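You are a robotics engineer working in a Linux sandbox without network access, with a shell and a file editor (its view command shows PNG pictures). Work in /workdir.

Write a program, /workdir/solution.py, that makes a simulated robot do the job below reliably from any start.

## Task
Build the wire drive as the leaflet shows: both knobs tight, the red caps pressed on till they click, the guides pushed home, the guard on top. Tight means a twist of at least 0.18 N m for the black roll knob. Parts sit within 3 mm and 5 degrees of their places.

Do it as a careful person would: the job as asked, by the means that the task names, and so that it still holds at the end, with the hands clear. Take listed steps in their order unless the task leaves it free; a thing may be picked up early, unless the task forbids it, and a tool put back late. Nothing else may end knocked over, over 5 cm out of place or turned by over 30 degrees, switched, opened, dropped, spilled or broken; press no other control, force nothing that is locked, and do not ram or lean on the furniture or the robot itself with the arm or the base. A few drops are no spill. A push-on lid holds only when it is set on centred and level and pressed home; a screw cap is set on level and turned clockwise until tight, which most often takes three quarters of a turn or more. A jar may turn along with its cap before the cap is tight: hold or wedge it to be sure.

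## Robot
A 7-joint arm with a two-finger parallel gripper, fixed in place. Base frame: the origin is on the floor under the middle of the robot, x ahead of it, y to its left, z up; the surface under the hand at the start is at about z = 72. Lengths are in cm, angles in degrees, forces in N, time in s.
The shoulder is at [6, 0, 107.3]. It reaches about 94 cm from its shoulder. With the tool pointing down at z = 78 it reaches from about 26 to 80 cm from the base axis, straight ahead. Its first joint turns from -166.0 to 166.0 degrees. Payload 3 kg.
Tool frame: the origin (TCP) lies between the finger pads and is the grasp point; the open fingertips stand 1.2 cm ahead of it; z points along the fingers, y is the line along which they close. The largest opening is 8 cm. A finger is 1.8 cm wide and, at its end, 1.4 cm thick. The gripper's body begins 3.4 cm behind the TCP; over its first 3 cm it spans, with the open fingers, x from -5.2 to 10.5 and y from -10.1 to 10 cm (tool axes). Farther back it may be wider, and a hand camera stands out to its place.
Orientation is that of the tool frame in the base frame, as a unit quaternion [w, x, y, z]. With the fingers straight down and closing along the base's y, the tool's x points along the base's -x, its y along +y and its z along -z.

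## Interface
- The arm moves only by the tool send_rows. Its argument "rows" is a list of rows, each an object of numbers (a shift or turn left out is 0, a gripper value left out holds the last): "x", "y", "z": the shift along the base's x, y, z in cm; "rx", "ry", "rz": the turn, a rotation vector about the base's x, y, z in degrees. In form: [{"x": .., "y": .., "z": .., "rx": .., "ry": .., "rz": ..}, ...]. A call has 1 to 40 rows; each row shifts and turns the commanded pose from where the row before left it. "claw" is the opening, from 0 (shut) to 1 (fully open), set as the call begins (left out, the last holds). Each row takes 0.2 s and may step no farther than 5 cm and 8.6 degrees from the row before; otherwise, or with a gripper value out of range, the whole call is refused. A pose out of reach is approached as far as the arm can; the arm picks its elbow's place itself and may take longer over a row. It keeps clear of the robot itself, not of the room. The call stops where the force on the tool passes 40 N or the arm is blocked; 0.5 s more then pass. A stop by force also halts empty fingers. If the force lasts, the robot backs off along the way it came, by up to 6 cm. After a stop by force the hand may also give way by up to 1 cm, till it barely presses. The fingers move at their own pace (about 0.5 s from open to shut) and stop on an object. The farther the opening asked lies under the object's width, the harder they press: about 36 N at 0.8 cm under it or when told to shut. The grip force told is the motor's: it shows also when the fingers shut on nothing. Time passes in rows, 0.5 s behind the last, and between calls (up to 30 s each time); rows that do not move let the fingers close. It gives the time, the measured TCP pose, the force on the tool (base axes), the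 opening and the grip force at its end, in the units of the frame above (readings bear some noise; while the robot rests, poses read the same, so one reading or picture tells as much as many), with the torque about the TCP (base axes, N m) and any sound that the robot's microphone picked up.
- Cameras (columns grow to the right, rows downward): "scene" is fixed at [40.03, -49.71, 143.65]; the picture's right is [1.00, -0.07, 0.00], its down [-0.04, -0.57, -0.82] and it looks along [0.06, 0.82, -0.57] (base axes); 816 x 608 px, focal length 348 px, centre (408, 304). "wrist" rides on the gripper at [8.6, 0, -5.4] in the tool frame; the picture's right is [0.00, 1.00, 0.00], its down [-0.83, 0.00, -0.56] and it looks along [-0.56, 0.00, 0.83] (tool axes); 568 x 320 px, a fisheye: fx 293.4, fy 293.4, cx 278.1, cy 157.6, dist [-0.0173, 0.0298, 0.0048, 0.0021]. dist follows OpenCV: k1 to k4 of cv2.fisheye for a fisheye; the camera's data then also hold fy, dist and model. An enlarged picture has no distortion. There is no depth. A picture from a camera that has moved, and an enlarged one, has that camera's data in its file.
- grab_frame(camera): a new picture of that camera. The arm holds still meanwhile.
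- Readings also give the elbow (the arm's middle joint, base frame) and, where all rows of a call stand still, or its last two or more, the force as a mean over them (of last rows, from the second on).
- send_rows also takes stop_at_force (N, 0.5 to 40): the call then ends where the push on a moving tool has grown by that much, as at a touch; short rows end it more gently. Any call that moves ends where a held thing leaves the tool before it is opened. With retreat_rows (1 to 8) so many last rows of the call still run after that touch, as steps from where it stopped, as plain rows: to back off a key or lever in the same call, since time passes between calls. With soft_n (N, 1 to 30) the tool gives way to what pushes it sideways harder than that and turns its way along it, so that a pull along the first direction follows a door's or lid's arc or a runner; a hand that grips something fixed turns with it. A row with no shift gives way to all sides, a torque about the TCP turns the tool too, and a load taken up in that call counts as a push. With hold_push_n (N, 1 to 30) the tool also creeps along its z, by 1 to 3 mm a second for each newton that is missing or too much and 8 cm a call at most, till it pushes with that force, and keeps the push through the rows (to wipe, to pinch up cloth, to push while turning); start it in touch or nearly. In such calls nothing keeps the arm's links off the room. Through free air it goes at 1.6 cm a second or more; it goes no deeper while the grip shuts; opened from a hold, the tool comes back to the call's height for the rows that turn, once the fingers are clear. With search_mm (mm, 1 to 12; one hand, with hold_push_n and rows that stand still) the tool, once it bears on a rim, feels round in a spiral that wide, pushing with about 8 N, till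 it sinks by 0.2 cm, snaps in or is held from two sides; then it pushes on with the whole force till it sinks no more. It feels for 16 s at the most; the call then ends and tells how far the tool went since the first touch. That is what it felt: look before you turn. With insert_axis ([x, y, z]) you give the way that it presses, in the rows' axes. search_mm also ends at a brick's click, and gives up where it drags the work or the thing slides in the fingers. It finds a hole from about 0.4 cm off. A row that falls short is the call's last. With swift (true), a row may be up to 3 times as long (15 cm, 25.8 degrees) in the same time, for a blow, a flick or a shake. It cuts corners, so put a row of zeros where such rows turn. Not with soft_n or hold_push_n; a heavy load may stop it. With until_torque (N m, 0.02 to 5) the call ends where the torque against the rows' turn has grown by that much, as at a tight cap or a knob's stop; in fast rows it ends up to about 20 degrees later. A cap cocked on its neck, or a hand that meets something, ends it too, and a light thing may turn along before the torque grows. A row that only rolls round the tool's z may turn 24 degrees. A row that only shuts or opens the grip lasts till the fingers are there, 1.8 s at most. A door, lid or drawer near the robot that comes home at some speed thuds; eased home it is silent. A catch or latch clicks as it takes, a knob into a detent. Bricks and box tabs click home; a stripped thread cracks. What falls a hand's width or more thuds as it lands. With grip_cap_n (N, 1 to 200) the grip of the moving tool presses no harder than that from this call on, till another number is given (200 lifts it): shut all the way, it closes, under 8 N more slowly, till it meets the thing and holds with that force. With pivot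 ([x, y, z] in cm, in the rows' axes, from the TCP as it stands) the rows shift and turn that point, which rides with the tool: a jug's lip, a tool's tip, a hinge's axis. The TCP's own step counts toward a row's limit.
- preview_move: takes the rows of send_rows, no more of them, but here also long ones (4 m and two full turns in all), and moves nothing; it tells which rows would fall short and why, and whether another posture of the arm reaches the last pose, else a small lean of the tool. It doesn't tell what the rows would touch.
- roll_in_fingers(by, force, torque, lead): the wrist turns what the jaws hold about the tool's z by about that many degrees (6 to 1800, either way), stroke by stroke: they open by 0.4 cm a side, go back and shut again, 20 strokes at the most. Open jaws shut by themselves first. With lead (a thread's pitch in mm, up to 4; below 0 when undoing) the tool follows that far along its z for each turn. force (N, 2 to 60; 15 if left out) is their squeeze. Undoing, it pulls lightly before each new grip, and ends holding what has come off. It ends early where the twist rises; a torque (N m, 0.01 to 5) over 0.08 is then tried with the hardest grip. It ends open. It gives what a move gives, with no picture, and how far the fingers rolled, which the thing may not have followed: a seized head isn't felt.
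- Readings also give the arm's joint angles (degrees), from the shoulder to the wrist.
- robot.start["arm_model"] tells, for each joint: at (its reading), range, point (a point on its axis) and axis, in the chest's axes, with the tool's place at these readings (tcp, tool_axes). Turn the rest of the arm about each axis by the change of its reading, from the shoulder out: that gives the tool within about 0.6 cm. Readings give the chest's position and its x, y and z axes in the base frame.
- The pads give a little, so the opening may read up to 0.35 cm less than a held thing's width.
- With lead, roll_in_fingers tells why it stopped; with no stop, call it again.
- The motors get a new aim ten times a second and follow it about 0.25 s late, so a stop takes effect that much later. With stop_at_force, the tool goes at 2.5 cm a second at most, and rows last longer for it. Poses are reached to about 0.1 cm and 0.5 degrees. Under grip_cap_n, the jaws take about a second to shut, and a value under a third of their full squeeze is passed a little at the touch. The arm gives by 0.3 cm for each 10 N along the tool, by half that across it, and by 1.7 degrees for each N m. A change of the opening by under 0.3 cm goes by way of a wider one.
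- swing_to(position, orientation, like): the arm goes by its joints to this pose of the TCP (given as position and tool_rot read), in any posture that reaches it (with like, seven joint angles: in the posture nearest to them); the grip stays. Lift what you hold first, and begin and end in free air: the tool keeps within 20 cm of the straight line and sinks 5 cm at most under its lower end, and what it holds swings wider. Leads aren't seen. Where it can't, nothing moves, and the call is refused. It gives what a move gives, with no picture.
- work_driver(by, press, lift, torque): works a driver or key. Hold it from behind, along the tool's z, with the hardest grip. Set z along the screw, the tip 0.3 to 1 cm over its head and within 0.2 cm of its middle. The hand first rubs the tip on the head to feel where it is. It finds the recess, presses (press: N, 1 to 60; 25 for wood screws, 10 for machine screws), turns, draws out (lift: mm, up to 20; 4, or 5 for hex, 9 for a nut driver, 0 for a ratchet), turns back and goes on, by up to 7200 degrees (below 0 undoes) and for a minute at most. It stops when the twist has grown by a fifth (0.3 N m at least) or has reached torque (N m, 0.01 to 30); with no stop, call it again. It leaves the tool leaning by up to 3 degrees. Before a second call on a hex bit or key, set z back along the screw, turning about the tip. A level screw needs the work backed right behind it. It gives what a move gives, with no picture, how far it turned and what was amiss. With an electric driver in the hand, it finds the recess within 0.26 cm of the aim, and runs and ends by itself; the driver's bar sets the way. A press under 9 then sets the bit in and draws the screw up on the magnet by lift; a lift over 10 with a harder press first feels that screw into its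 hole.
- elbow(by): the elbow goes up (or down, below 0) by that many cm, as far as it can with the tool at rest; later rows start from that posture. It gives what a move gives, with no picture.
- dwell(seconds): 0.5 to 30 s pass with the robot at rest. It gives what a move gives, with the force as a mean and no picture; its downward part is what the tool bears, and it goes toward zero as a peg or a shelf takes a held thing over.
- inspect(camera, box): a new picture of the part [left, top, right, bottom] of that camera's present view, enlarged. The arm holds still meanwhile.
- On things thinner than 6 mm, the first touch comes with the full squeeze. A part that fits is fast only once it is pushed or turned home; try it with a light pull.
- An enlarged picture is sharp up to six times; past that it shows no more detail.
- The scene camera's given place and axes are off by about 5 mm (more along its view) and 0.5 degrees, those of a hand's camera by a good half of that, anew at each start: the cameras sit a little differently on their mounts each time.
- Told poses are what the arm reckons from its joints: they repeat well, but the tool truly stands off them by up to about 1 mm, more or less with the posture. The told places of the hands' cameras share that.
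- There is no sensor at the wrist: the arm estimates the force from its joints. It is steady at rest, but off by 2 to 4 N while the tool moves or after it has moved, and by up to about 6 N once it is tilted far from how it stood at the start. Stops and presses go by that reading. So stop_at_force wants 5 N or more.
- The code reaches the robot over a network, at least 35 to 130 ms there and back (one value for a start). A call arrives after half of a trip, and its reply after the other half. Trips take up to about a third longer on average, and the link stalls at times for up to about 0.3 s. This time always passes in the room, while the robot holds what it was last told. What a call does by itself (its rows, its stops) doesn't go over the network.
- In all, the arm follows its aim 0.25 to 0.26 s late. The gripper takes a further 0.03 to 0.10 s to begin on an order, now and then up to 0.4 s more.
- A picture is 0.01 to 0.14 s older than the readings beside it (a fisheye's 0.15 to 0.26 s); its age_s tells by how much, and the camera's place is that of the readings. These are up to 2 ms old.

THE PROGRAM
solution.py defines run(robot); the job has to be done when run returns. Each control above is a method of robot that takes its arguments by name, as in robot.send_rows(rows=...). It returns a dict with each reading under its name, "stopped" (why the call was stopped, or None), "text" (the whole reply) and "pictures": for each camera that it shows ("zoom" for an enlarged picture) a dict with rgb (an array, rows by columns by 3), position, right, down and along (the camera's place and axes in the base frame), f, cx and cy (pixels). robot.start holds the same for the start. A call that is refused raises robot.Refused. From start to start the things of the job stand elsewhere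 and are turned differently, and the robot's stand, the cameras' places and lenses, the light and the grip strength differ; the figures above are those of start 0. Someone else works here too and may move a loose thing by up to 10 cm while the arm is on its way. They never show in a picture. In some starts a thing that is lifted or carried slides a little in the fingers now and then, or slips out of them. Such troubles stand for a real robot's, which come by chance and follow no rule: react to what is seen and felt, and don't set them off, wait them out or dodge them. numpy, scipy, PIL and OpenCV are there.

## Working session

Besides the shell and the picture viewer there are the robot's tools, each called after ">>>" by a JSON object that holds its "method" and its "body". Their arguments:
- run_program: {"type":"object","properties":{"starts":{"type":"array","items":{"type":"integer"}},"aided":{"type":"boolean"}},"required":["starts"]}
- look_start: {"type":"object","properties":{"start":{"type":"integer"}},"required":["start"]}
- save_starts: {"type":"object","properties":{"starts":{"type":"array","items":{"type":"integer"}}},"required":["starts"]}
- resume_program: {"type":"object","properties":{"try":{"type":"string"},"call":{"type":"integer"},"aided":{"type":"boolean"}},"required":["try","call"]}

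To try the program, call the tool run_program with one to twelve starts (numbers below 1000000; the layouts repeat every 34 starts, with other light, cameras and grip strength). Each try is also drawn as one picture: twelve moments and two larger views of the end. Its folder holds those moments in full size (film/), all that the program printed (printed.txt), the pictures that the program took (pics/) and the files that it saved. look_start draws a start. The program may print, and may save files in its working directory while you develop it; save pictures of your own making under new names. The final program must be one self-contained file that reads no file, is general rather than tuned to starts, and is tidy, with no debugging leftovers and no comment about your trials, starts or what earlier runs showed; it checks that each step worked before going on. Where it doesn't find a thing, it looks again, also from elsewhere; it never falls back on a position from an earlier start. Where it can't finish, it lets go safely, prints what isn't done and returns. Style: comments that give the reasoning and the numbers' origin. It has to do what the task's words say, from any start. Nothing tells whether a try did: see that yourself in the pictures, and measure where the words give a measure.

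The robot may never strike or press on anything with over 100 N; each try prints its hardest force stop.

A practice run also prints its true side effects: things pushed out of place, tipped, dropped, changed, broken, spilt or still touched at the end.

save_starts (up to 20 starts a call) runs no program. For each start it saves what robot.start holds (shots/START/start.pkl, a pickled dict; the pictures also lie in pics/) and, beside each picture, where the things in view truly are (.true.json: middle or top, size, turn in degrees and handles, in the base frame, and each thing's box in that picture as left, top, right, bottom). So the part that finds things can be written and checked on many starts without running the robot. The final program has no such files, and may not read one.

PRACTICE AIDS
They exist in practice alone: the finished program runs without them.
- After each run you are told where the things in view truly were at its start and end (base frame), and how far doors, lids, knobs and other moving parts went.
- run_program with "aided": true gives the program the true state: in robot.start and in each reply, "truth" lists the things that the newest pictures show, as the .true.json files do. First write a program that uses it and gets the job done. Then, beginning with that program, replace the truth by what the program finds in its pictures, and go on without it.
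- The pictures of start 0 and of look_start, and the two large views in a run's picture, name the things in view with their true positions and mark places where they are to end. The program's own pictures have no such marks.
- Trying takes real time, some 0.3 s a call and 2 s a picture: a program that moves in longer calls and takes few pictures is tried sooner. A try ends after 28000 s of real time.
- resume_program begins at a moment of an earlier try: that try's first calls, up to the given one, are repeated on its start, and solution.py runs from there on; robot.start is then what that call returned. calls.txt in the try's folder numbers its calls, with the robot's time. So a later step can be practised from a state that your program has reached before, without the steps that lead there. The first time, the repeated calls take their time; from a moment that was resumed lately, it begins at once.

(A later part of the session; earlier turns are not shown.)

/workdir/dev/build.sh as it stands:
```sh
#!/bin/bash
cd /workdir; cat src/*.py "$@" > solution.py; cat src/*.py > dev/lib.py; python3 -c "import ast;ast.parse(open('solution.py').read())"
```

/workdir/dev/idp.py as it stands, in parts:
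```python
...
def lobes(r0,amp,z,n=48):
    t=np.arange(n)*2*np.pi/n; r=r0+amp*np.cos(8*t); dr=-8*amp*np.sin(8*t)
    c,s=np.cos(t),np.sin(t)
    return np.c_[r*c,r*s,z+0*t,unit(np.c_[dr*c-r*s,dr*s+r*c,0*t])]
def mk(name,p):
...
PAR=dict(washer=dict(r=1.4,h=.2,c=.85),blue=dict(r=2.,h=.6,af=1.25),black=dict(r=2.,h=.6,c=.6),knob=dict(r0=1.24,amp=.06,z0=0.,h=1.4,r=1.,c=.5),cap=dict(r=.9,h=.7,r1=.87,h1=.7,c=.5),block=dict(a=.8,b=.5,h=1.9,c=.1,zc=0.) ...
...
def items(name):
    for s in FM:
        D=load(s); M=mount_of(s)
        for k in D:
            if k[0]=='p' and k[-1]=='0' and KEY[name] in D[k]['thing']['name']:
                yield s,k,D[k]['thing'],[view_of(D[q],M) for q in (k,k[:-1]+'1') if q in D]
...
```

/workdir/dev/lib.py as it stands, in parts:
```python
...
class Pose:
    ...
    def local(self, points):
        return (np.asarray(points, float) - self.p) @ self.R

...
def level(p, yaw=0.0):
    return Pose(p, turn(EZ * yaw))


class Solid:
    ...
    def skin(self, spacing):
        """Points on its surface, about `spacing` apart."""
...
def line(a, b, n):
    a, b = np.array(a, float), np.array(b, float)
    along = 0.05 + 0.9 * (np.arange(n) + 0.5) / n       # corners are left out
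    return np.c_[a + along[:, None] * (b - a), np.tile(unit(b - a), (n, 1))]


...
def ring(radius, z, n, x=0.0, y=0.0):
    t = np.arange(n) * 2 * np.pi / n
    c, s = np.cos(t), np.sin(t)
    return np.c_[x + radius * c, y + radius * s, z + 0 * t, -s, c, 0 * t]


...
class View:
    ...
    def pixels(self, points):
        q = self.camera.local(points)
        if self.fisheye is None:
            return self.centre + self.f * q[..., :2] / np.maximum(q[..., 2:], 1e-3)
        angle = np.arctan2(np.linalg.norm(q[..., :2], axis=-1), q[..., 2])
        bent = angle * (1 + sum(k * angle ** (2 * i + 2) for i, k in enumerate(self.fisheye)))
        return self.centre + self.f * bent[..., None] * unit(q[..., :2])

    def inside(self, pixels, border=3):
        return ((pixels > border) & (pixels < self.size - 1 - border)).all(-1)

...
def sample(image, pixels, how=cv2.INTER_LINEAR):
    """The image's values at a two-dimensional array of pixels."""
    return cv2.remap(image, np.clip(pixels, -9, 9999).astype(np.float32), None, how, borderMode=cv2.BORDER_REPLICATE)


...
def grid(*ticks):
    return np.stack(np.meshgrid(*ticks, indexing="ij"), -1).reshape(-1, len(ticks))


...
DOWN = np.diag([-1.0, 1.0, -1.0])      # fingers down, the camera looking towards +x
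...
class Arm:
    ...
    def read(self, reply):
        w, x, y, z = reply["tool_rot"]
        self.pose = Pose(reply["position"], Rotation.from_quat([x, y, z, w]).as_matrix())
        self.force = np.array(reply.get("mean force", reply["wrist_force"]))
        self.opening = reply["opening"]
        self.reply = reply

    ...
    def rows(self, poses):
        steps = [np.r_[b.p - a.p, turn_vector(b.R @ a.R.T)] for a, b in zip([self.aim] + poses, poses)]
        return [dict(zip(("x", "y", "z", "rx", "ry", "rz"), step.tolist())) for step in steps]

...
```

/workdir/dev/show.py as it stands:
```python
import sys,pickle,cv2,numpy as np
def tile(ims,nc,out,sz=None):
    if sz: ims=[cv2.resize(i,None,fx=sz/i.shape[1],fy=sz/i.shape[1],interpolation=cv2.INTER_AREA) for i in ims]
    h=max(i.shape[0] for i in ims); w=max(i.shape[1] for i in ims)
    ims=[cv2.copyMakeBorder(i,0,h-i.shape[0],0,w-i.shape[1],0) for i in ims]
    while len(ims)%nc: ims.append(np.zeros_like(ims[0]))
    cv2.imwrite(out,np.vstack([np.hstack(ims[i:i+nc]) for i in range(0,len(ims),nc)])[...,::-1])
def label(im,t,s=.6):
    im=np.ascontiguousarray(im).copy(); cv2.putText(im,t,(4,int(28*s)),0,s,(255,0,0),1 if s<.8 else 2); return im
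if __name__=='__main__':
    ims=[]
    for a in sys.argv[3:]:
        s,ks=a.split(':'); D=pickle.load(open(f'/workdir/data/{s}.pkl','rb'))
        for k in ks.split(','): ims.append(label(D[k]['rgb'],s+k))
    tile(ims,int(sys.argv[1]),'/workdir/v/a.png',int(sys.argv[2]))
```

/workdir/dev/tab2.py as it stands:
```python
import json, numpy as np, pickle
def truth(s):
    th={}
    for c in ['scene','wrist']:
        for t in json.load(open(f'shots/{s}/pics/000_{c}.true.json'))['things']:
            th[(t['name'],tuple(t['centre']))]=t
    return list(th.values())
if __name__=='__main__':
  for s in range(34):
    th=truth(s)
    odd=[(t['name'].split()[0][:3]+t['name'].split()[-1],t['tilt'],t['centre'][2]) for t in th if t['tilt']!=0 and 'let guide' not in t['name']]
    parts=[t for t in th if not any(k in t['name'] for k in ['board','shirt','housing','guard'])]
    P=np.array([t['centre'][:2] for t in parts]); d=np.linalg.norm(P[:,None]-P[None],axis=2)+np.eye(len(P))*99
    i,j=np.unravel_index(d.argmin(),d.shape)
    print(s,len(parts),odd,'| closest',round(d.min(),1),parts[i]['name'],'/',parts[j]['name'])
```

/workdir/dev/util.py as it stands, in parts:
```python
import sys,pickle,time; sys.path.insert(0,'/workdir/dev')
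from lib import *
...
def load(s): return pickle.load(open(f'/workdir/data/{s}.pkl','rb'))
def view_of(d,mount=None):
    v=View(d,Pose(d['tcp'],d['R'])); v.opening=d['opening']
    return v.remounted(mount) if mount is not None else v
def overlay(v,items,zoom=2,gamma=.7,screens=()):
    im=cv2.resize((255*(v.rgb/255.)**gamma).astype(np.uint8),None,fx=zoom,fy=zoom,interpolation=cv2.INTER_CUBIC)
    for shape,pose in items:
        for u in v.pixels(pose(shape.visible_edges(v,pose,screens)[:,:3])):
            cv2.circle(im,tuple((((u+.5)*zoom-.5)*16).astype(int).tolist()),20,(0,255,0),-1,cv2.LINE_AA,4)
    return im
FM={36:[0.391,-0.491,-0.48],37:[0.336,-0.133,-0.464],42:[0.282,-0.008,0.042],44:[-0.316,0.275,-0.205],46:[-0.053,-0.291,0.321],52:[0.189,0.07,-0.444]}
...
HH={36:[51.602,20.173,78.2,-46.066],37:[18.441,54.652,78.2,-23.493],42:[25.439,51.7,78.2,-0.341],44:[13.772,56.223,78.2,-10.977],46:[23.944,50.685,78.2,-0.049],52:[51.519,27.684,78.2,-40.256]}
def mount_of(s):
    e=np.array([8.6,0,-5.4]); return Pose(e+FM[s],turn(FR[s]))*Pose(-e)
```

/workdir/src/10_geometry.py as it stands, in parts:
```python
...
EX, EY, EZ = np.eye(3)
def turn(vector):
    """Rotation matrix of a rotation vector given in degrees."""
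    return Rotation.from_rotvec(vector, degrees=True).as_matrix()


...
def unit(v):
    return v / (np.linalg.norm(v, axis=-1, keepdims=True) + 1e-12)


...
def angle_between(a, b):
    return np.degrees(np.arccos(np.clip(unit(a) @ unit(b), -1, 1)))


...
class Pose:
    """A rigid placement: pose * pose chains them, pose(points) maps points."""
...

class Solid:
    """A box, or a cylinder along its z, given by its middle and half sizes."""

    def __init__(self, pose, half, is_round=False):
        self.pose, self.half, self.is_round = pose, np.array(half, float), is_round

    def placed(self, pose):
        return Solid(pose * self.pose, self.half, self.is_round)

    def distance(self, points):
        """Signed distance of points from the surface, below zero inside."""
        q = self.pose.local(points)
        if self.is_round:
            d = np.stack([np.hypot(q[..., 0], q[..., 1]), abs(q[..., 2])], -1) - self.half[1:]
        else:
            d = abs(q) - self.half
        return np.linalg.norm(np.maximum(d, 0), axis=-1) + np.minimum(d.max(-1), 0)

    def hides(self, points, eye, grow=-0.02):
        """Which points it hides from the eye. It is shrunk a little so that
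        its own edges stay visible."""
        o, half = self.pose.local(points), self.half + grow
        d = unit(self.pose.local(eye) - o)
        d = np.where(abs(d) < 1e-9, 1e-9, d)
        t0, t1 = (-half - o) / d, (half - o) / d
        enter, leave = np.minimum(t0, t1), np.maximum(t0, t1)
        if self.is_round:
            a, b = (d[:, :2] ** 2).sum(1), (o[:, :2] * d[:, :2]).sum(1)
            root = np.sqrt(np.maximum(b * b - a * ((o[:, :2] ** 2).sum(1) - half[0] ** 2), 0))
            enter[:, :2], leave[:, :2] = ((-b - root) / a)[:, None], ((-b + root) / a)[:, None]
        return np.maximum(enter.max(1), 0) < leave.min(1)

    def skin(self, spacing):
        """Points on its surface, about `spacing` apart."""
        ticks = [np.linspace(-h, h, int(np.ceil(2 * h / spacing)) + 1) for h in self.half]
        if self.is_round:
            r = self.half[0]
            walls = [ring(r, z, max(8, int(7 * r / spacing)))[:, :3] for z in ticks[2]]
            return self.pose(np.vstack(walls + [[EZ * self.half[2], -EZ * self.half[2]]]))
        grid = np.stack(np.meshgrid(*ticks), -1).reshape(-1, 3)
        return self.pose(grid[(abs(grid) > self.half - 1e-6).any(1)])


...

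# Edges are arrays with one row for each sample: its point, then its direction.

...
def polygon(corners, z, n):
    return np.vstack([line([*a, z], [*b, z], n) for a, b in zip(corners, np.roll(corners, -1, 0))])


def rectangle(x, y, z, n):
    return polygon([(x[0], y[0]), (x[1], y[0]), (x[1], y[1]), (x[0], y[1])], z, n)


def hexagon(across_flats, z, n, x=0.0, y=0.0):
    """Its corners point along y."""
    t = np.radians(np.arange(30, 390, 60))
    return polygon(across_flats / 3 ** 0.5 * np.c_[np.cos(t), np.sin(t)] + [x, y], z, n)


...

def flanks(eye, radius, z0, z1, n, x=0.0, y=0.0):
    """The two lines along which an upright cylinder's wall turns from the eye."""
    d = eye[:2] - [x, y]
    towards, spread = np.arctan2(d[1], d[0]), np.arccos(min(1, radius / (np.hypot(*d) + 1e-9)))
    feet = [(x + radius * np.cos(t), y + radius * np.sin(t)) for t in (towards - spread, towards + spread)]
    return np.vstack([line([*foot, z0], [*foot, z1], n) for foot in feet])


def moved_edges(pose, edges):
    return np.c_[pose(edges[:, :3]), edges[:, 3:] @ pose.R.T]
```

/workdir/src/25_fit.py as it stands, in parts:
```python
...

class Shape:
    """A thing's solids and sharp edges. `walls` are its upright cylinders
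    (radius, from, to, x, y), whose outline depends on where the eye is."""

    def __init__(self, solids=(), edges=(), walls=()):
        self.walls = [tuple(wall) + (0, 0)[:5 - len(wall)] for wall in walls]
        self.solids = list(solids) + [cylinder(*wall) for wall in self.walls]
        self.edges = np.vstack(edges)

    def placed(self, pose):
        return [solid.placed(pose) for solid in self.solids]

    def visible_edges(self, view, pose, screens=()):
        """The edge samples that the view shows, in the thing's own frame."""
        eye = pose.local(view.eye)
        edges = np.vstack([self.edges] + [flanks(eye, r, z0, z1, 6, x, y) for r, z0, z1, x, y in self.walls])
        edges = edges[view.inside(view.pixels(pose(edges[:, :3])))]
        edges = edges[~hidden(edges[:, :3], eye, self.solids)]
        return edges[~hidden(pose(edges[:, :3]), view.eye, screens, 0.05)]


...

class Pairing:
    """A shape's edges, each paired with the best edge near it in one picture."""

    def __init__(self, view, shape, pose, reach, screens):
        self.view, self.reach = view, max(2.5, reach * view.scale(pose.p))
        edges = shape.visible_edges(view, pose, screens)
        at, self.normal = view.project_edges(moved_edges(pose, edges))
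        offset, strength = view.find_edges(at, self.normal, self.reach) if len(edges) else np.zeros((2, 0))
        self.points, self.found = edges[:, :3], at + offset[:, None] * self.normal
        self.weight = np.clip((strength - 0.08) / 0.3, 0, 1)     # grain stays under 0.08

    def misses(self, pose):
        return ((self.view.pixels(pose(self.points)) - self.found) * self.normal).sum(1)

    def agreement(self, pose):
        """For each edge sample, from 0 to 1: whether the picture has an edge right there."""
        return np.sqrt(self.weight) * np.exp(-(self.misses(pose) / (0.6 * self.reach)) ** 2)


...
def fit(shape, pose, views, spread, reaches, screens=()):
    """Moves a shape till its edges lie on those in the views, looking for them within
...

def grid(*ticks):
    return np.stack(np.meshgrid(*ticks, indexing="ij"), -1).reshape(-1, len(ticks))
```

View /workdir/v/a.png

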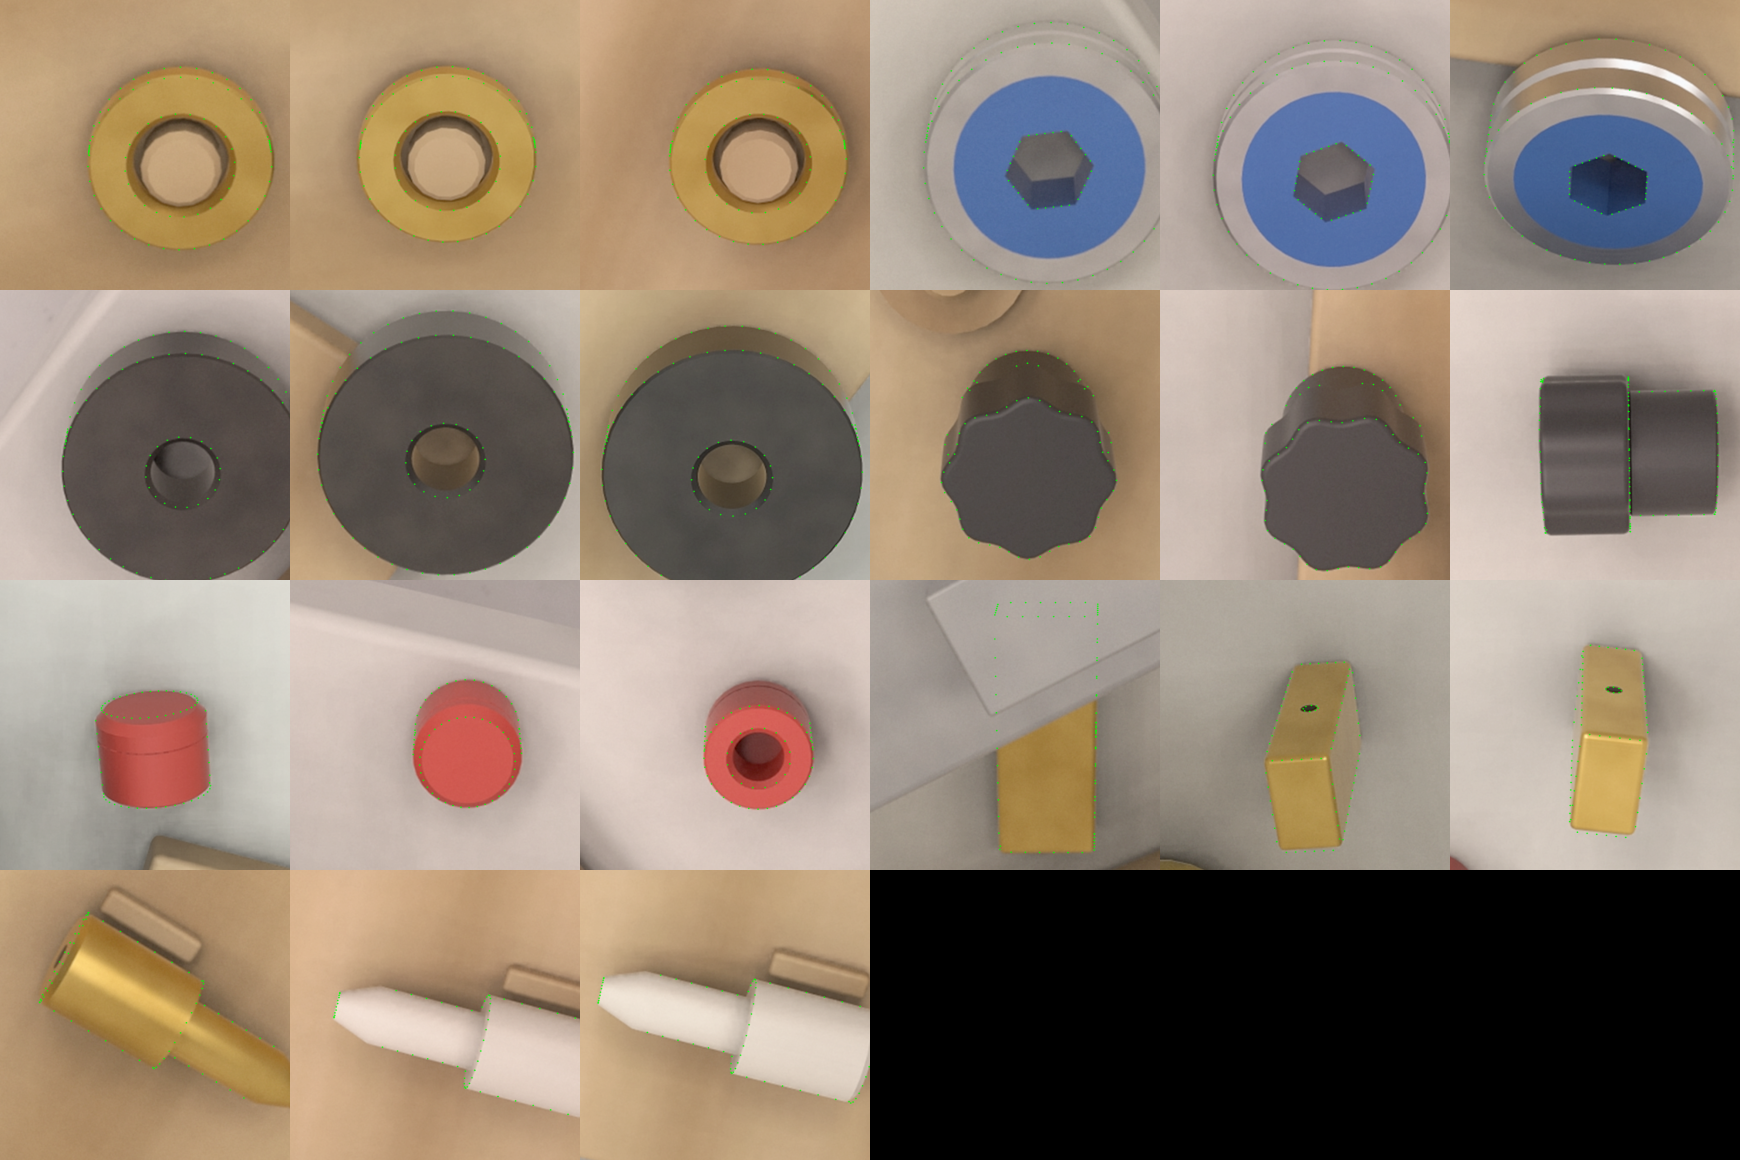

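```bash
cd /workdir
cat > dev/col.py <<'E'
from idp import *
R=pickle.load(open('data/parts.pk','rb'))
W={}
for s in FM:
    D=load(s); v=view_of(D['f8'],mount_of(s)); T=v.tool
    fin=sample(v.rgb.astype(np.float32),v.pixels(T([[.8,y,z] for y in(-5.15,5.15) for z in(-.3,0,.3)]))[None])[0]
    pad=sample(v.rgb.astype(np.float32),v.pixels(T([[.9,y,z] for y in(-4.5,4.5) for z in(-.3,0,.3)]))[None])[0]
    px=np.vstack([D[f's{i}']['rgb'][200:380].reshape(-1,3) for i in range(6)]).astype(float)
    sat=1-px.min(1)/px.max(1).clip(1); g=px[(sat<.3)&(px.mean(1)>np.percentile(px.mean(1),50))]
    W[s]=np.median(g,0); print(s,'table',W[s],'finger/t',np.median(fin,0)/W[s],'pad/t',np.median(pad,0)/W[s])
def feats(c):
    r,g,b=c.T; return np.c_[c.mean(1),np.log(r/g),np.log(g/b)]
for name in PAR:
    sh=mk(name,PAR[name]); pts=np.vstack([x.skin(.1) for x in sh.solids]); rows={}
    for (s,k,t,V),(_,_,P,a) in zip(items(name),R[name]):
        v=V[0]; m=np.zeros(v.rgb.shape[:2],np.uint8)
        for so in sh.solids: cv2.fillConvexPoly(m,cv2.convexHull(v.pixels(P(so.skin(.1))).astype(np.int32)),1)
        if name=='blue': m[:]=0; cv2.fillConvexPoly(m,v.pixels(P(ring(1.4,.6,30)[:,:3])).astype(np.int32),1)
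        c=(cv2.GaussianBlur(v.rgb,(0,0),1.2)+2.)/W[s]
        inner=cv2.erode(m,np.ones((13,13)))>0
        if name in('washer','blue'): 
            h=np.zeros_like(m); cv2.fillConvexPoly(h,v.pixels(P(ring(.9,.2 if name=='washer' else .6,30)[:,:3])).astype(np.int32),1); inner&=h==0
        outer=(cv2.dilate(m,np.ones((41,41)))>0)&(cv2.dilate(m,np.ones((15,15)))==0)
        rows.setdefault(t['name'],[]).append(np.r_[np.percentile(feats(c[inner]),[5,50,95],axis=0).T.ravel(),np.percentile(feats(c[outer]),[5,50,95],axis=0).T.ravel()])
    for n,r in rows.items():
        r=np.array(r); print(n)
        for lab,sl in(('  in ',slice(0,9)),('  out',slice(9,18))):
            x=r[:,sl]; print(lab,' | '.join(f"{nm} {x[:,3*i].min():.2f} [{x[:,3*i+1].min():.2f} {x[:,3*i+1].max():.2f}] {x[:,3*i+2].max():.2f}" for i,nm in enumerate(['v','r/g','g/b'])))
E
python3 dev/col.py
```

```text
36 table [193. 173. 163.] finger/t [0.841 0.857 0.877] pad/t [0.267 0.258 0.256]
37 table [198. 185. 173.] finger/t [0.805 0.816 0.834] pad/t [0.256 0.249 0.245]
42 table [198. 196. 185.] finger/t [0.823 0.838 0.864] pad/t [0.254 0.253 0.25 ]
44 table [137. 130. 119.] finger/t [0.864 0.873 0.909] pad/t [0.259 0.248 0.249]
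46 table [166. 153. 138.] finger/t [0.841 0.848 0.868] pad/t [0.258 0.243 0.246]
52 table [168. 158. 144.] finger/t [0.855 0.866 0.894] pad/t [0.252 0.248 0.248]
brass thrust washer
  in  v 0.55 [0.61 0.71] 0.76 | r/g 0.19 [0.21 0.24] 0.27 | g/b 0.72 [0.76 0.79] 0.88
  out v 0.39 [0.56 0.68] 0.81 | r/g 0.15 [0.18 0.21] 0.23 | g/b 0.24 [0.27 0.31] 0.36
blue drive roll
  in  v 0.34 [0.39 0.63] 0.65 | r/g -0.55 [-0.52 -0.45] -0.42 | g/b -0.65 [-0.64 -0.61] -0.59
  out v 0.36 [0.63 0.99] 1.04 | r/g -0.08 [-0.00 0.02] 0.02 | g/b -0.20 [-0.03 -0.02] -0.01
black pressure roll
  in  v 0.19 [0.22 0.38] 0.45 | r/g 0.00 [0.03 0.06] 0.21 | g/b -0.02 [0.01 0.04] 0.33
  out v 0.30 [0.58 0.91] 1.01 | r/g -0.01 [-0.00 0.18] 0.23 | g/b -0.01 [0.00 0.28] 0.33
black roll knob
  in  v 0.16 [0.24 0.30] 0.60 | r/g -0.01 [0.01 0.04] 0.23 | g/b -0.06 [-0.03 0.01] 0.78
  out v 0.12 [0.56 0.88] 0.99 | r/g -0.01 [-0.00 0.21] 0.23 | g/b -0.00 [0.01 0.31] 0.35
red axle cap
  in  v 0.17 [0.44 0.56] 0.60 | r/g 0.53 [0.95 1.13] 1.58 | g/b 0.02 [0.05 0.09] 0.30
  out v 0.49 [0.61 0.94] 1.03 | r/g -0.00 [0.01 0.21] 0.24 | g/b -0.01 [0.00 0.30] 0.33
brass guide block
  in  v 0.44 [0.51 0.62] 0.72 | r/g 0.11 [0.19 0.24] 0.26 | g/b 0.20 [0.49 0.81] 0.88
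  out v 0.06 [0.52 0.87] 0.91 | r/g -0.00 [0.00 0.02] 0.22 | g/b -0.00 [0.01 0.03] 0.34
brass outlet guide
  in  v 0.42 [0.60 0.75] 1.36 | r/g -0.02 [0.22 0.25] 0.39 | g/b 0.44 [0.76 0.82] 1.09
  out v 0.35 [0.56 0.69] 0.89 | r/g 0.15 [0.19 0.20] 0.27 | g/b 0.25 [0.28 0.29] 0.80
white inlet guide
  in  v 0.70 [0.98 1.11] 1.21 | r/g 0.00 [0.02 0.03] 0.06 | g/b 0.01 [0.02 0.03] 0.08
  out v 0.37 [0.53 0.64] 1.00 | r/g 0.03 [0.18 0.20] 0.22 | g/b 0.03 [0.27 0.30] 0.34
```

```bash
cd /workdir
python3 - <<'E'
import sys; sys.path.insert(0,'/workdir/dev')
from util import *
ims=[]
for s,nm,k in [(44,'roll board','s1'),(52,'roll board','s0'),(44,'guard board','s4'),(52,'guard board','s5')]:
    D=load(s); t=[t for t in D['truth'] if t['name']==nm][0]; v=view_of(D[k],mount_of(s)); B=level([*t['centre'][:2],73.2],t['yaw'])
    g=grid(np.arange(15,-15,-1/24),np.arange(-10,10,1/24)); P=B(np.c_[g[:,1],g[:,0],0*g[:,0]])
    im=sample(v.rgb,v.pixels(P).reshape(720,480,2),cv2.INTER_CUBIC).copy()
    for i in range(-15,16): cv2.putText(im,str(i),(0,360-24*i+4),0,.35,(0,0,255),1); cv2.line(im,(20,360-24*i),(28,360-24*i),(0,0,255))
    for i in range(-9,10): cv2.putText(im,str(i),(240+24*i-5,715),0,.35,(0,0,255),1); cv2.line(im,(240+24*i,695),(240+24*i,703),(0,0,255))
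    ims.append(label(im,f'   {s} eye '+str(B.local(v.eye).round(0)),.5)); print(s,t['yaw'])
tile(ims,4,'/workdir/v/a.png')
from tab2 import truth
import collections
for nm,bn in [('washer','roll board'),('inlet','roll board'),('outlet','guard board'),('amber','guard board')]:
  for s in FM:
    T=load(s)['truth']; t=[t for t in T if t['name']==bn][0]; B=level([*t['centre'][:2],73.2],t['yaw'])
    print(nm,[B.local(u['centre']).round(1).tolist() for u in T if nm in u['name']],end=' ')
  print()
for s in FM:
    T=load(s)['truth']; print([(t['name'],t['size'],t['foot_top_z']) for t in T if not any(k in t['name'] for k in ['washer','roll','guide','guard','cap','housing'])])
E
```

```text
44 0.0
52 -45.0
44 -2.0
52 -54.0
washer [[-4.1, -10.0, 1.0], [4.3, -9.9, 1.0]] washer [[-4.3, -10.0, 1.0], [4.1, -10.1, 1.0]] washer [[-4.2, -10.0, 1.0], [4.2, -10.0, 1.0]] washer [[-4.2, -10.0, 1.0], [4.2, -10.0, 1.0]] washer [[-4.2, -10.0, 1.0], [4.3, -10.0, 1.0]] washer [[-4.2, -10.0, 1.0], [4.2, -10.0, 1.0]] 
inlet [[-3.9, 10.1, 0.7]] inlet [[-3.8, 10.1, 0.7]] inlet [[-3.8, 10.1, 0.7]] inlet [[-3.8, 10.1, 0.7]] inlet [[-3.8, 10.1, 0.7]] inlet [[-3.9, 10.1, 0.7]] 
outlet [[-0.1, -4.0, 0.7]] outlet [[-0.2, -3.9, 0.7]] outlet [[-0.2, -3.9, 0.7]] outlet [[-0.2, -3.9, 0.7]] outlet [[-0.2, -3.9, 0.7]] outlet [[-0.2, -4.0, 0.7]] 
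amber [[0.0, 6.9, 2.0]] amber [[0.0, 7.0, 2.0]] amber [[0.0, 7.0, 2.0]] amber [[0.1, 7.0, 2.0]] amber [[0.1, 7.0, 2.0]] amber [[0.1, 6.9, 2.0]] 
[('wire drive leaflet', [42.0, 19.3, 26.5], [72.0, 98.5])]
[('wire drive leaflet', [42.0, 19.3, 26.5], [72.0, 98.5])]
[('wire drive leaflet', [42.0, 19.3, 26.5], [72.0, 98.5])]
[('wire drive leaflet', [42.0, 19.3, 26.5], [72.0, 98.5])]
[('wire drive leaflet', [42.0, 19.3, 26.5], [72.0, 98.5])]
[('wire drive leaflet', [42.0, 19.3, 26.5], [72.0, 98.5])]
```

View /workdir/v/a.png

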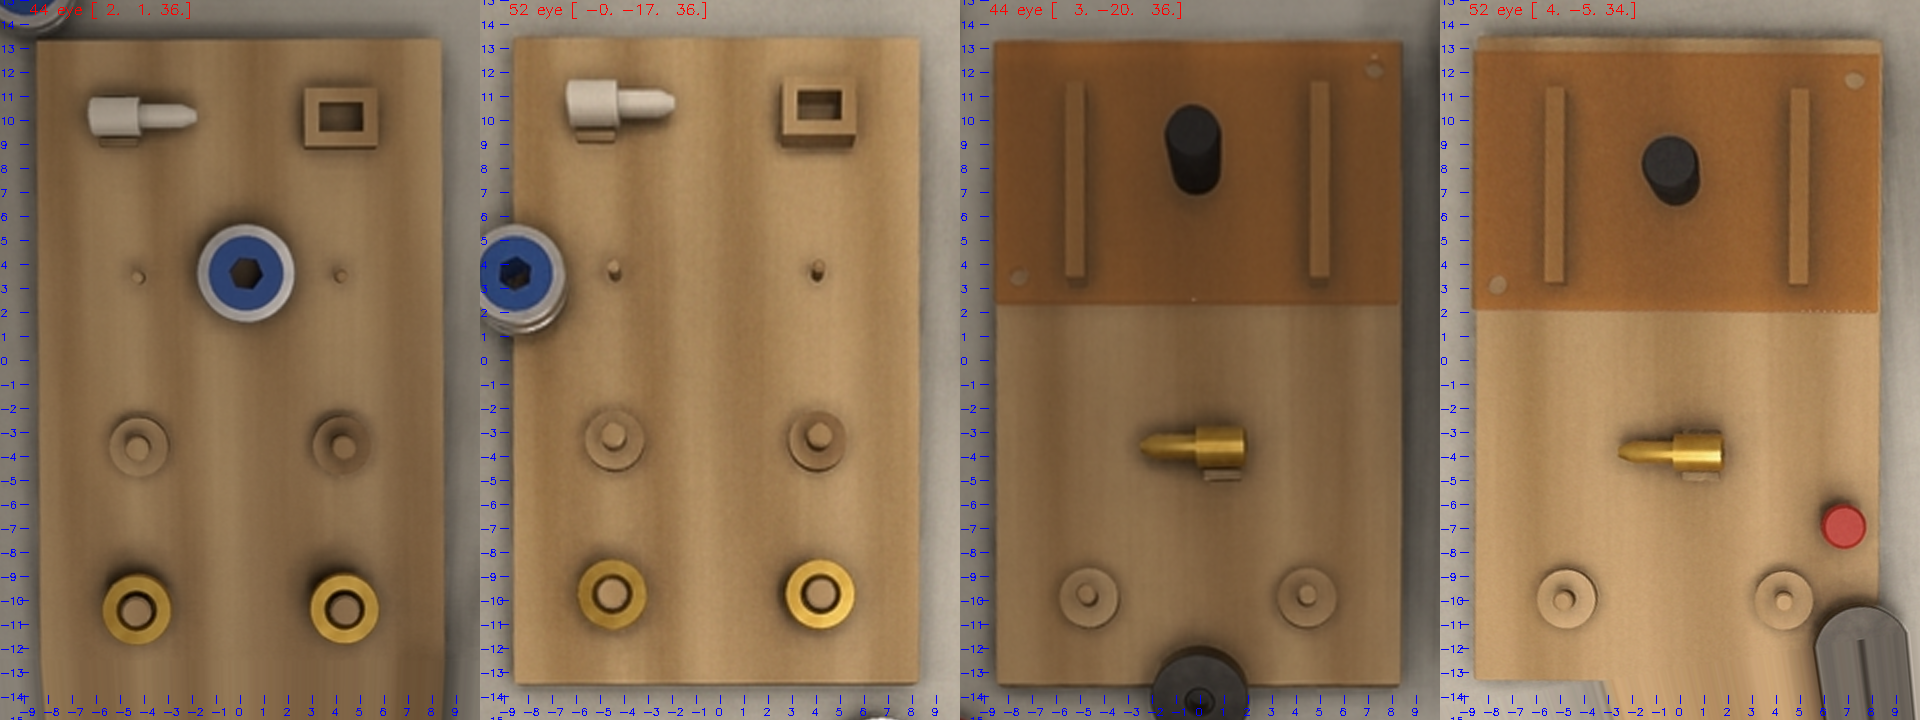

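```bash
cd /workdir && python3 - <<'E'
s=open('src/10_geometry.py').read()
a=s.index('class Solid:'); b=s.index('# Edges are arrays')
new='''class Solid:
    """A union of convex pieces. Each is the planes of its faces (outward normal and
    offset) and a wire of points along its sharp edges."""

    def __init__(self, pieces=()):
        self.pieces = list(pieces)

    def __add__(self, other):
        return Solid(self.pieces + other.pieces)

    @cached_property
    def planes(self):
        return np.vstack([planes for planes, _ in self.pieces])

    @cached_property
    def wire(self):
        return np.vstack([wire for _, wire in self.pieces])

    def per_piece(self, operation, values):
        starts = np.cumsum([0] + [len(planes) for planes, _ in self.pieces[:-1]])
        return operation.reduceat(values, starts, axis=1)

    def placed(self, pose):
        turned = [(planes[:, :3] @ pose.R.T, planes[:, 3], wire) for planes, wire in self.pieces]
        return Solid((np.c_[normals, offsets - normals @ pose.p], pose(wire)) for normals, offsets, wire in turned)

    def heights(self, points):
        return np.atleast_2d(points) @ self.planes[:, :3].T + self.planes[:, 3]

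    def distance(self, points):
        """Distance of each point from the surface, below zero inside. Off corners it errs low."""
        if not self.pieces:
            return np.full(len(np.atleast_2d(points)), np.inf)
        return self.per_piece(np.maximum, self.heights(points)).min(1)

    def near(self, points, reach):
        """The pieces within reach of any of the points."""
        if not self.pieces:
            return self
        close = self.per_piece(np.maximum, self.heights(points)).min(0) < reach
        return Solid(compress(self.pieces, close))

    def gap(self, other, pose, limit=2.0):
        """The gap between another solid and this one at the pose, if less than the limit."""
        if not other.pieces:
            return limit
        theirs = pose.local(other.wire)
        theirs = theirs[((theirs > self.wire.min(0) - limit) & (theirs < self.wire.max(0) + limit)).all(1)]
        return min(self.distance(theirs).min(initial=limit), other.distance(pose(self.wire)).min())

    def hides(self, points, eye, grow):
        """Which points it hides from the eye, with its faces moved out by `grow`."""
        if not self.pieces or not len(points):
            return np.zeros(len(points), bool)
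        start = self.heights(points) - grow
        rise = self.heights(eye) - grow - start
        crossing = -start / np.where(abs(rise) < 1e-9, 1e-9, rise)
        enter = self.per_piece(np.maximum, np.where(rise < 0, crossing, 0))
        leave = self.per_piece(np.minimum, np.where(rise < 0, 1, crossing))
        return (np.maximum(enter, 0) < np.minimum(leave, 1)).any(1)


def convex(corners, spacing=0.4):
    hull = ConvexHull(corners)
    wire = [hull.points[hull.vertices]]
    for face, neighbours in enumerate(hull.neighbors):
        for k, other in enumerate(neighbours):
            if face < other and angle_between(hull.equations[face, :3], hull.equations[other, :3]) > 25:
                a, b = hull.points[np.delete(hull.simplices[face], k)]
                wire.append(np.linspace(a, b, int(np.linalg.norm(b - a) / spacing) + 2)[1:-1])
    return Solid([(np.unique(hull.equations.round(5), axis=0), np.vstack(wire))])


def grid(*ticks):
    return np.stack(np.meshgrid(*ticks, indexing="ij"), -1).reshape(-1, len(ticks))


def box(x, y, z, spacing=0.4):
    """A box from its (from, to) spans along x, y and z."""
    return convex(grid(x, y, z), spacing)


def cylinder(radius, z0, z1, x=0.0, y=0.0):
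    return convex(np.vstack([ring(radius, z, 16, x, y)[:, :3] for z in (z0, z1)]), 1.0)


def union(solids):
    return sum(solids, Solid())


'''
s=s[:a]+new+s[b:]
s=s.replace('''def flanks(''','''def lobes(radius, depth, z, count=8):
    """A wavy ring, with a crest on x."""
    t = np.arange(6 * count) * np.pi / (3 * count)
    r, dr = radius + depth * np.cos(count * t), -count * depth * np.sin(count * t)
    c, s = np.cos(t), np.sin(t)
    return np.c_[r * c, r * s, z + 0 * t, unit(np.c_[dr * c - r * s, dr * s + r * c, 0 * t])]


def cuboid(x, y, z, n):
    uprights = [line([a, b, z[0]], [a, b, z[1]], n) for a in x for b in y]
    return np.vstack([rectangle(x, y, height, n) for height in z] + uprights)


def flanks(''')
open('src/10_geometry.py','w').write(s)
s=open('src/25_fit.py').read()
a=s.index('class Shape:'); b=s.index('class Pairing')
s=s[:a]+'''class Shape:
    """A thing's solid and its sharp edges. `walls` are its upright cylinders
    (radius, from, to, x, y), whose outline depends on where the eye is."""

    def __init__(self, edges, walls=(), solids=()):
        self.edges, self.walls = np.vstack(edges), walls
        self.solid = union(list(solids) + [cylinder(*wall) for wall in walls])

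    def visible_edges(self, view, pose, screens):
        """The edge samples that the view shows past the screens, in the thing's own frame."""
        eye = pose.local(view.eye)
        edges = np.vstack([self.edges] + [flanks(eye, *wall) for wall in self.walls])
        edges = edges[view.inside(view.pixels(pose(edges[:, :3])))]
        edges = edges[~self.solid.hides(edges[:, :3], eye, -0.02)]      # shrunk, to spare its own edges
        return edges[~screens.hides(pose(edges[:, :3]), view.eye, 0.04)]


'''+s[b:]
s=s.replace("screens=()","screens=Solid()")
s=s[:s.index('\n\ndef grid(')]
open('src/25_fit.py','w').write(s)
s=open('src/10_geometry.py').read()
s=s.replace("def flanks(eye, radius, z0, z1, n, x=0.0, y=0.0):","def flanks(eye, radius, z0, z1, x=0.0, y=0.0):").replace("[*foot, z1], n) for foot in feet]","[*foot, z1], 6) for foot in feet]")
open('src/10_geometry.py','w').write(s)
E
cat > src/00_head.py <<'E'
"""Builds the wire drive in the leaflet's order."""

from copy import copy
from dataclasses import dataclass
from functools import cached_property, lru_cache
from itertools import compress

import cv2
import numpy as np
from scipy.spatial import ConvexHull
from scipy.spatial.transform import Rotation
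E
sed -i 's/screens=()/screens=Solid()/' dev/util.py
cat > src/30_models.py <<'E'


# ---------------------------------------------------------------------------
# The things. Their sizes were measured in close-up pictures, the order of work is the leaflet's.
# ---------------------------------------------------------------------------

TABLE = 72.0
BOARD_TOP = TABLE + 1.2
PLATE_TOP = TABLE + 6.2
ALONG_X = Pose(R=turn(EY * 90))     # lays a shape's z along x
SHAFTS = [(-3.4, -2.03), (3.4, -2.03)]
AXLES = [(-3.4, 2.03), (3.4, 2.03)]
PINS = [(-7.2, -4.2), (7.2, 4.2)]
WIRE_HEIGHT = 1.0
BOSS_FACE = 7.4


def housing_shape():
    """Its origin is the middle of the plate's top; x runs from IN to OUT, y towards the motor."""
    plate = (-8.5, 8.5), (-5.5, 5.5)
    arrow = [(-1.79, -4.92), (1.82, -4.92), (1.82, -5.28), (2.7, -4.8), (1.82, -4.32), (1.82, -4.68), (-1.79, -4.68)]
    edges = [rectangle(*plate, 0, 24), rectangle(*plate, -1, 8), rectangle((-0.835, 0.835), (-0.535, 0.535), 0, 8),
             polygon(arrow, 0, 5)]
    motor = cylinder(2.0, 5.0, 11.8).placed(Pose([0, 0, -3.4], turn(EX * -90)))
    solids = [box(*plate, (-1, 0)), box((-7, 7), (-5, 5), (-6, -1), 2), box((-8.5, 8.5), (-6, 6), (-6.2, -5.8)), motor]
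    walls = []
    for x, y in SHAFTS:
        hexagonal = hexagon(1.2, 1.335, 3, x, y)
        edges += [hexagonal, ring(0.183, 2.59, 12, x, y)]
        solids += [cylinder(0.62, 0, 1.335, x, y)]
        walls += [(0.3, 1.7, 2.45, x, y)]
    for x, y in AXLES:
        edges += [ring(1.0, 0.39, 24, x, y), ring(0.293, 2.47, 12, x, y)]
        solids += [cylinder(1.0, 0, 0.39, x, y)]
        walls += [(0.49, 0.39, 1.7, x, y), (0.4, 1.7, 2.35, x, y)]
    for side in (-1, 1):
        boss = (side * 6.01, side * 7.39), (-1.185, 1.185), (0, 2.16)
        edges += [cuboid(*boss, 5)] + [moved_edges(ALONG_X, ring(0.464, x, 12, -WIRE_HEIGHT)) for x in boss[0]]
        solids += [box(*boss)]
    for x, y in grid((-7.2, 7.2), (-4.2, 4.2)):
        edges += [ring(0.6, 5.0, 20, x, y)]
        walls += [(0.6, 0, 5.0, x, y)]
    for x, y in PINS:
        edges += [ring(0.175, 6.0, 10, x, y)]
        walls += [(0.35, 5.0, 5.6, x, y)]
        solids += [cylinder(0.2, 5.6, 6.0, x, y)]
    return Shape(edges, walls, solids)


def board_shape(fittings):
    """Its origin is the middle of its top; y runs away from the robot."""
    spans = (-8.5, 8.5), (-13.5, 13.5)
    return Shape([rectangle(*spans, 0, 30)], solids=[box(*spans, (-1.2, 0))] + fittings)


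def peg(x, y, collar, radius, height):
    return cylinder(1.2, 0, collar, x, y) + cylinder(radius, collar, height, x, y)


def rails(x, y):
    return box((x - 0.8, x + 0.8), (y - 1.1, y + 1.1), (0, 0.3))


HOUSING = housing_shape()
ROLL_BOARD = board_shape(
    [peg(x, -10, 0.75, 0.6, 1.4) + peg(x, -3.5, 0.6, 0.5, 1.4) + cylinder(0.3, 0, 0.8, x, 3.5) for x in (-4.2, 4.2)]
    + [box((2.7, 5.7), (8.8, 11.2), (0, 1.0)), rails(-5.1, 10.1)])
GUARD_BOARD = board_shape(
    [peg(x, -10, 0.5, 0.4, 1.1) for x in (-4.5, 4.5)] + [rails(1.1, -4)]
    + [box((x - 0.4, x + 0.4), (3, 11), (0, 0.75)) for x in (-5, 5)])


@dataclass(eq=False)
class Kind:
    """A sort of part. Its origin is its middle, and it goes into its seat along its -z."""
    name: str
    colour: str
    shape: Shape
    half_height: float
    width: float            # across the jaws
    grip: float = 0.0       # where along its z the pads take it
    period: float = 0       # degrees about z after which it is the same; 0 if round
    reversible: bool = False        # whether both ends are alike
    patch: np.ndarray = None        # outline of its coloured part, if that isn't all of it

    @cached_property
    def outline(self):
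        return self.shape.solid.wire if self.patch is None else self.patch


def guide_shape():
    tip = convex(np.vstack([ring(0.45, -1.5, 16)[:, :3], ring(0.2, -2.15, 16)[:, :3]]))
    return Shape([ring(0.75, 2.145, 28), ring(0.75, 0.16, 28), ring(0.2, -2.145, 12)],
                 [(0.75, 0.16, 2.145), (0.453, -1.5, 0.16)], [tip])


BLOCK_SPANS = (-0.787, 0.787), (-0.489, 0.489), (-1.895, 1.895)
GUARD_SPANS = (-8.2, 8.2), (-5.2, 5.2)

BLOCK = Kind("brass guide block", "brass", Shape(
    [cuboid(*BLOCK_SPANS, 9)] + [moved_edges(ALONG_X, ring(0.12, x, 8)) for x in BLOCK_SPANS[0]],
    solids=[box(*BLOCK_SPANS)]), 1.9, 1.0, grip=1.0, period=180, reversible=True)
WASHER = Kind("brass thrust washer", "brass", Shape(
    [ring(r, z, n) for r, n in ((1.385, 36), (0.828, 24)) for z in (-0.2, 0.2)], [(1.385, -0.2, 0.2)]),
    0.2, 2.8, reversible=True)
DRIVE_ROLL = Kind("blue drive roll", "blue", Shape(
    [e for z in (-1, 1) for e in (ring(2.0, 0.533 * z, 48), hexagon(1.235, 0.6 * z, 5))], [(2.0, -0.533, 0.533)]),
    0.6, 4.0, period=60, reversible=True, patch=ring(1.5, 0.6, 24)[:, :3])
KNOB = Kind("black roll knob", "black", Shape(
    [ring(0.985, -1.385, 36), ring(0.53, -1.4, 12), lobes(1.222, 0.06, 0.0), lobes(1.222, 0.06, 1.385)],
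    [(0.985, -1.385, 0.0)], [cylinder(1.24, 0, 1.385)]), 1.4, 2.5, grip=0.7, period=45)
PRESSURE_ROLL = Kind("black pressure roll", "black", Shape(
    [e for z in (-1, 1) for e in (ring(1.997, 0.57 * z, 48), ring(0.62, 0.6 * z, 20))], [(1.997, -0.57, 0.57)]),
    0.6, 4.0, reversible=True)
CAP = Kind("red axle cap", "red", Shape(
    [ring(0.897, -0.7, 36), ring(0.52, -0.7, 16), ring(0.897, 0.58, 36), ring(0.783, 0.7, 24)],
    [(0.897, -0.7, 0.58)], [cylinder(0.783, 0.58, 0.7)]), 0.7, 1.8)
INLET_GUIDE = Kind("white inlet guide", "white", guide_shape(), 2.15, 1.5, grip=1.25)
OUTLET_GUIDE = Kind("brass outlet guide", "brass", guide_shape(), 2.15, 1.5, grip=1.25)
GUARD = Kind("amber guard", "amber", Shape(
    [rectangle(*GUARD_SPANS, -0.8, 24), ring(0.8, 1.2, 24)] + [ring(0.42, -0.8, 12, *pin) for pin in PINS],
    [(0.8, -0.8, 1.2)], [box(*GUARD_SPANS, (-1.2, -0.8))]), 1.2, 1.6, grip=0.4, period=180)
LOOSE_KINDS = [BLOCK, WASHER, DRIVE_ROLL, KNOB, PRESSURE_ROLL, CAP, INLET_GUIDE, OUTLET_GUIDE]


@dataclass(eq=False)
class Seat:
    """Where a part belongs in the housing's frame, and from how far out along its z it goes in."""
    kind: Kind
    pose: Pose
    run: float


SEATS = (
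    [Seat(BLOCK, Pose([0, 0, WIRE_HEIGHT]), 0.9)]
    + [Seat(WASHER, Pose([x, y, 0.2]), 2.6) for x, y in SHAFTS]
    + [Seat(DRIVE_ROLL, Pose([x, y, WIRE_HEIGHT]), 2.2) for x, y in SHAFTS]
    + [Seat(KNOB, Pose([x, y, 3.0]), 1.0) for x, y in SHAFTS]
    + [Seat(PRESSURE_ROLL, Pose([x, y, WIRE_HEIGHT]), 2.1) for x, y in AXLES]
    + [Seat(CAP, Pose([x, y, 2.4]), 0.8) for x, y in AXLES]
    + [Seat(kind, Pose([side * (BOSS_FACE - 0.15), 0, WIRE_HEIGHT], turn(EY * side * 90)), 2.3)
       for kind, side in ((INLET_GUIDE, -1), (OUTLET_GUIDE, 1))]
    + [Seat(GUARD, Pose([0, 0, 6.2]), 1.0)])


# The hand, in the tool frame.

def pad_edges(opening):
    """The dark pads' borders that the wrist camera sees."""
    edges = []
    for side in (-1, 1):
        def at(x, y, z):
            return [x, side * (opening / 2 + y), z]
        edges += [line(at(0.87, 0.932, -0.5), at(0.87, 0.932, 0.85), 14),
                  line(at(-0.83, 0.812, -0.56), at(0.82, 0.812, -0.56), 14),
                  line(at(-0.86, 0.12, -0.56), at(-0.86, 0.7, -0.56), 8),
                  line(at(0.87, 0.12, 0.95), at(0.87, 0.8, 0.95), 8)]
    return Shape(edges)


FINGER = (convex(np.vstack([grid((-0.9, 0.9), (0, 1.4), (-0.6, 0.95)), grid((-0.6, 0.6), (0, 1.4), [1.2])]))
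          + convex(np.vstack([grid((-0.9, 0.9), (0.8, 1.45), [-0.6]), grid((-1.1, 1.1), (1.3, 2.7), [-3.4])])))
PALM = (convex(np.vstack([grid((-1.9, 1.9), (-10.2, 10.2), [-3.4]), grid((-3.1, 3.1), (-10.2, 10.2), (-5.4, -10.6))]), 0.6)
        + box((-5.2, -2.9), (-1.6, 1.6), (-7.8, -4.3), 0.6)
        + box((7.6, 11.0), (-1.5, 1.5), (-8.2, -4.7), 0.6)      # the camera
        + box((3.0, 9.5), (-1.5, 1.5), (-12, -7.5), 1.0)        # its stalk
        + cylinder(5.5, -24, -10.6))


@lru_cache(maxsize=None)
def finger_pair(opening):
    return union(FINGER.placed(level([0, side * opening / 2, 0], 90 - side * 90)) for side in (-1, 1))


def fingers(opening):
    return finger_pair(round(float(opening), 1))
E
dev/build.sh; python3 - <<'E'
import sys; sys.path.insert(0,'/workdir/dev')
from util import *
print(len(HOUSING.solid.wire),len(HOUSING.solid.planes),len(HOUSING.edges),len(PALM.wire),len(PALM.planes),len(fingers(3).wire))
t=time.time(); print(PALM.gap(HOUSING.solid,Pose([3.4,-2,1.3],DOWN)),fingers(3.2).gap(HOUSING.solid,Pose([3.4,-2,1.3],DOWN)),time.time()-t)
t=time.time(); print(PALM.gap(HOUSING.solid,Pose([3.4,-2,1.3],DOWN)),time.time()-t)
ims=[]
for s,k in[(36,'h2'),(44,'s2'),(44,'s1')]:
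    D=load(s); v=view_of(D[k],mount_of(s)); H=level(HH[s][:3],HH[s][3])
    t=time.time(); P,a=fit(HOUSING,H,[v],[.3,.3,.3,.3,.3,1],[.3,.2,.1,.05],fingers(8).placed(v.tool)); print(P.p-H.p,a,time.time()-t)
    im=overlay(v,[(HOUSING,P)],1)
    for u in v.pixels(P(HOUSING.solid.pieces[3][1])): cv2.circle(im,tuple(u.astype(int).tolist()),1,(255,0,0),-1)
    ims.append(im)
D=load(44); t=[t for t in D['truth'] if 'amber' in t['name']][0]; v=view_of(D['p03_0'],mount_of(44)); P,a=fit(GUARD.shape,level(t['centre'],t['yaw']),[v],[.3,.3,.3,0,0,1],[.3,.2,.1,.05]); ims.append(overlay(v,[(GUARD.shape,P)],1)); print(P.p-t['centre'],a)
tile(ims,2,'/workdir/v/a.png',700)
E
```

```text
1384 372 595 576 44 232
0.40000000000000036 0.029999999999999805 0.005709171295166016
0.40000000000000036 0.004365205764770508
[-0.009  0.175  0.062] 0.815040329563517 0.06347966194152832
[ 0.032  0.076 -0.075] 0.7927257224113952 0.03473520278930664
[ 0.056  0.193 -0.144] 0.8529108338596659 0.019151926040649414
[ 0.105 -0.007 -0.001] 0.7368053375410466
```

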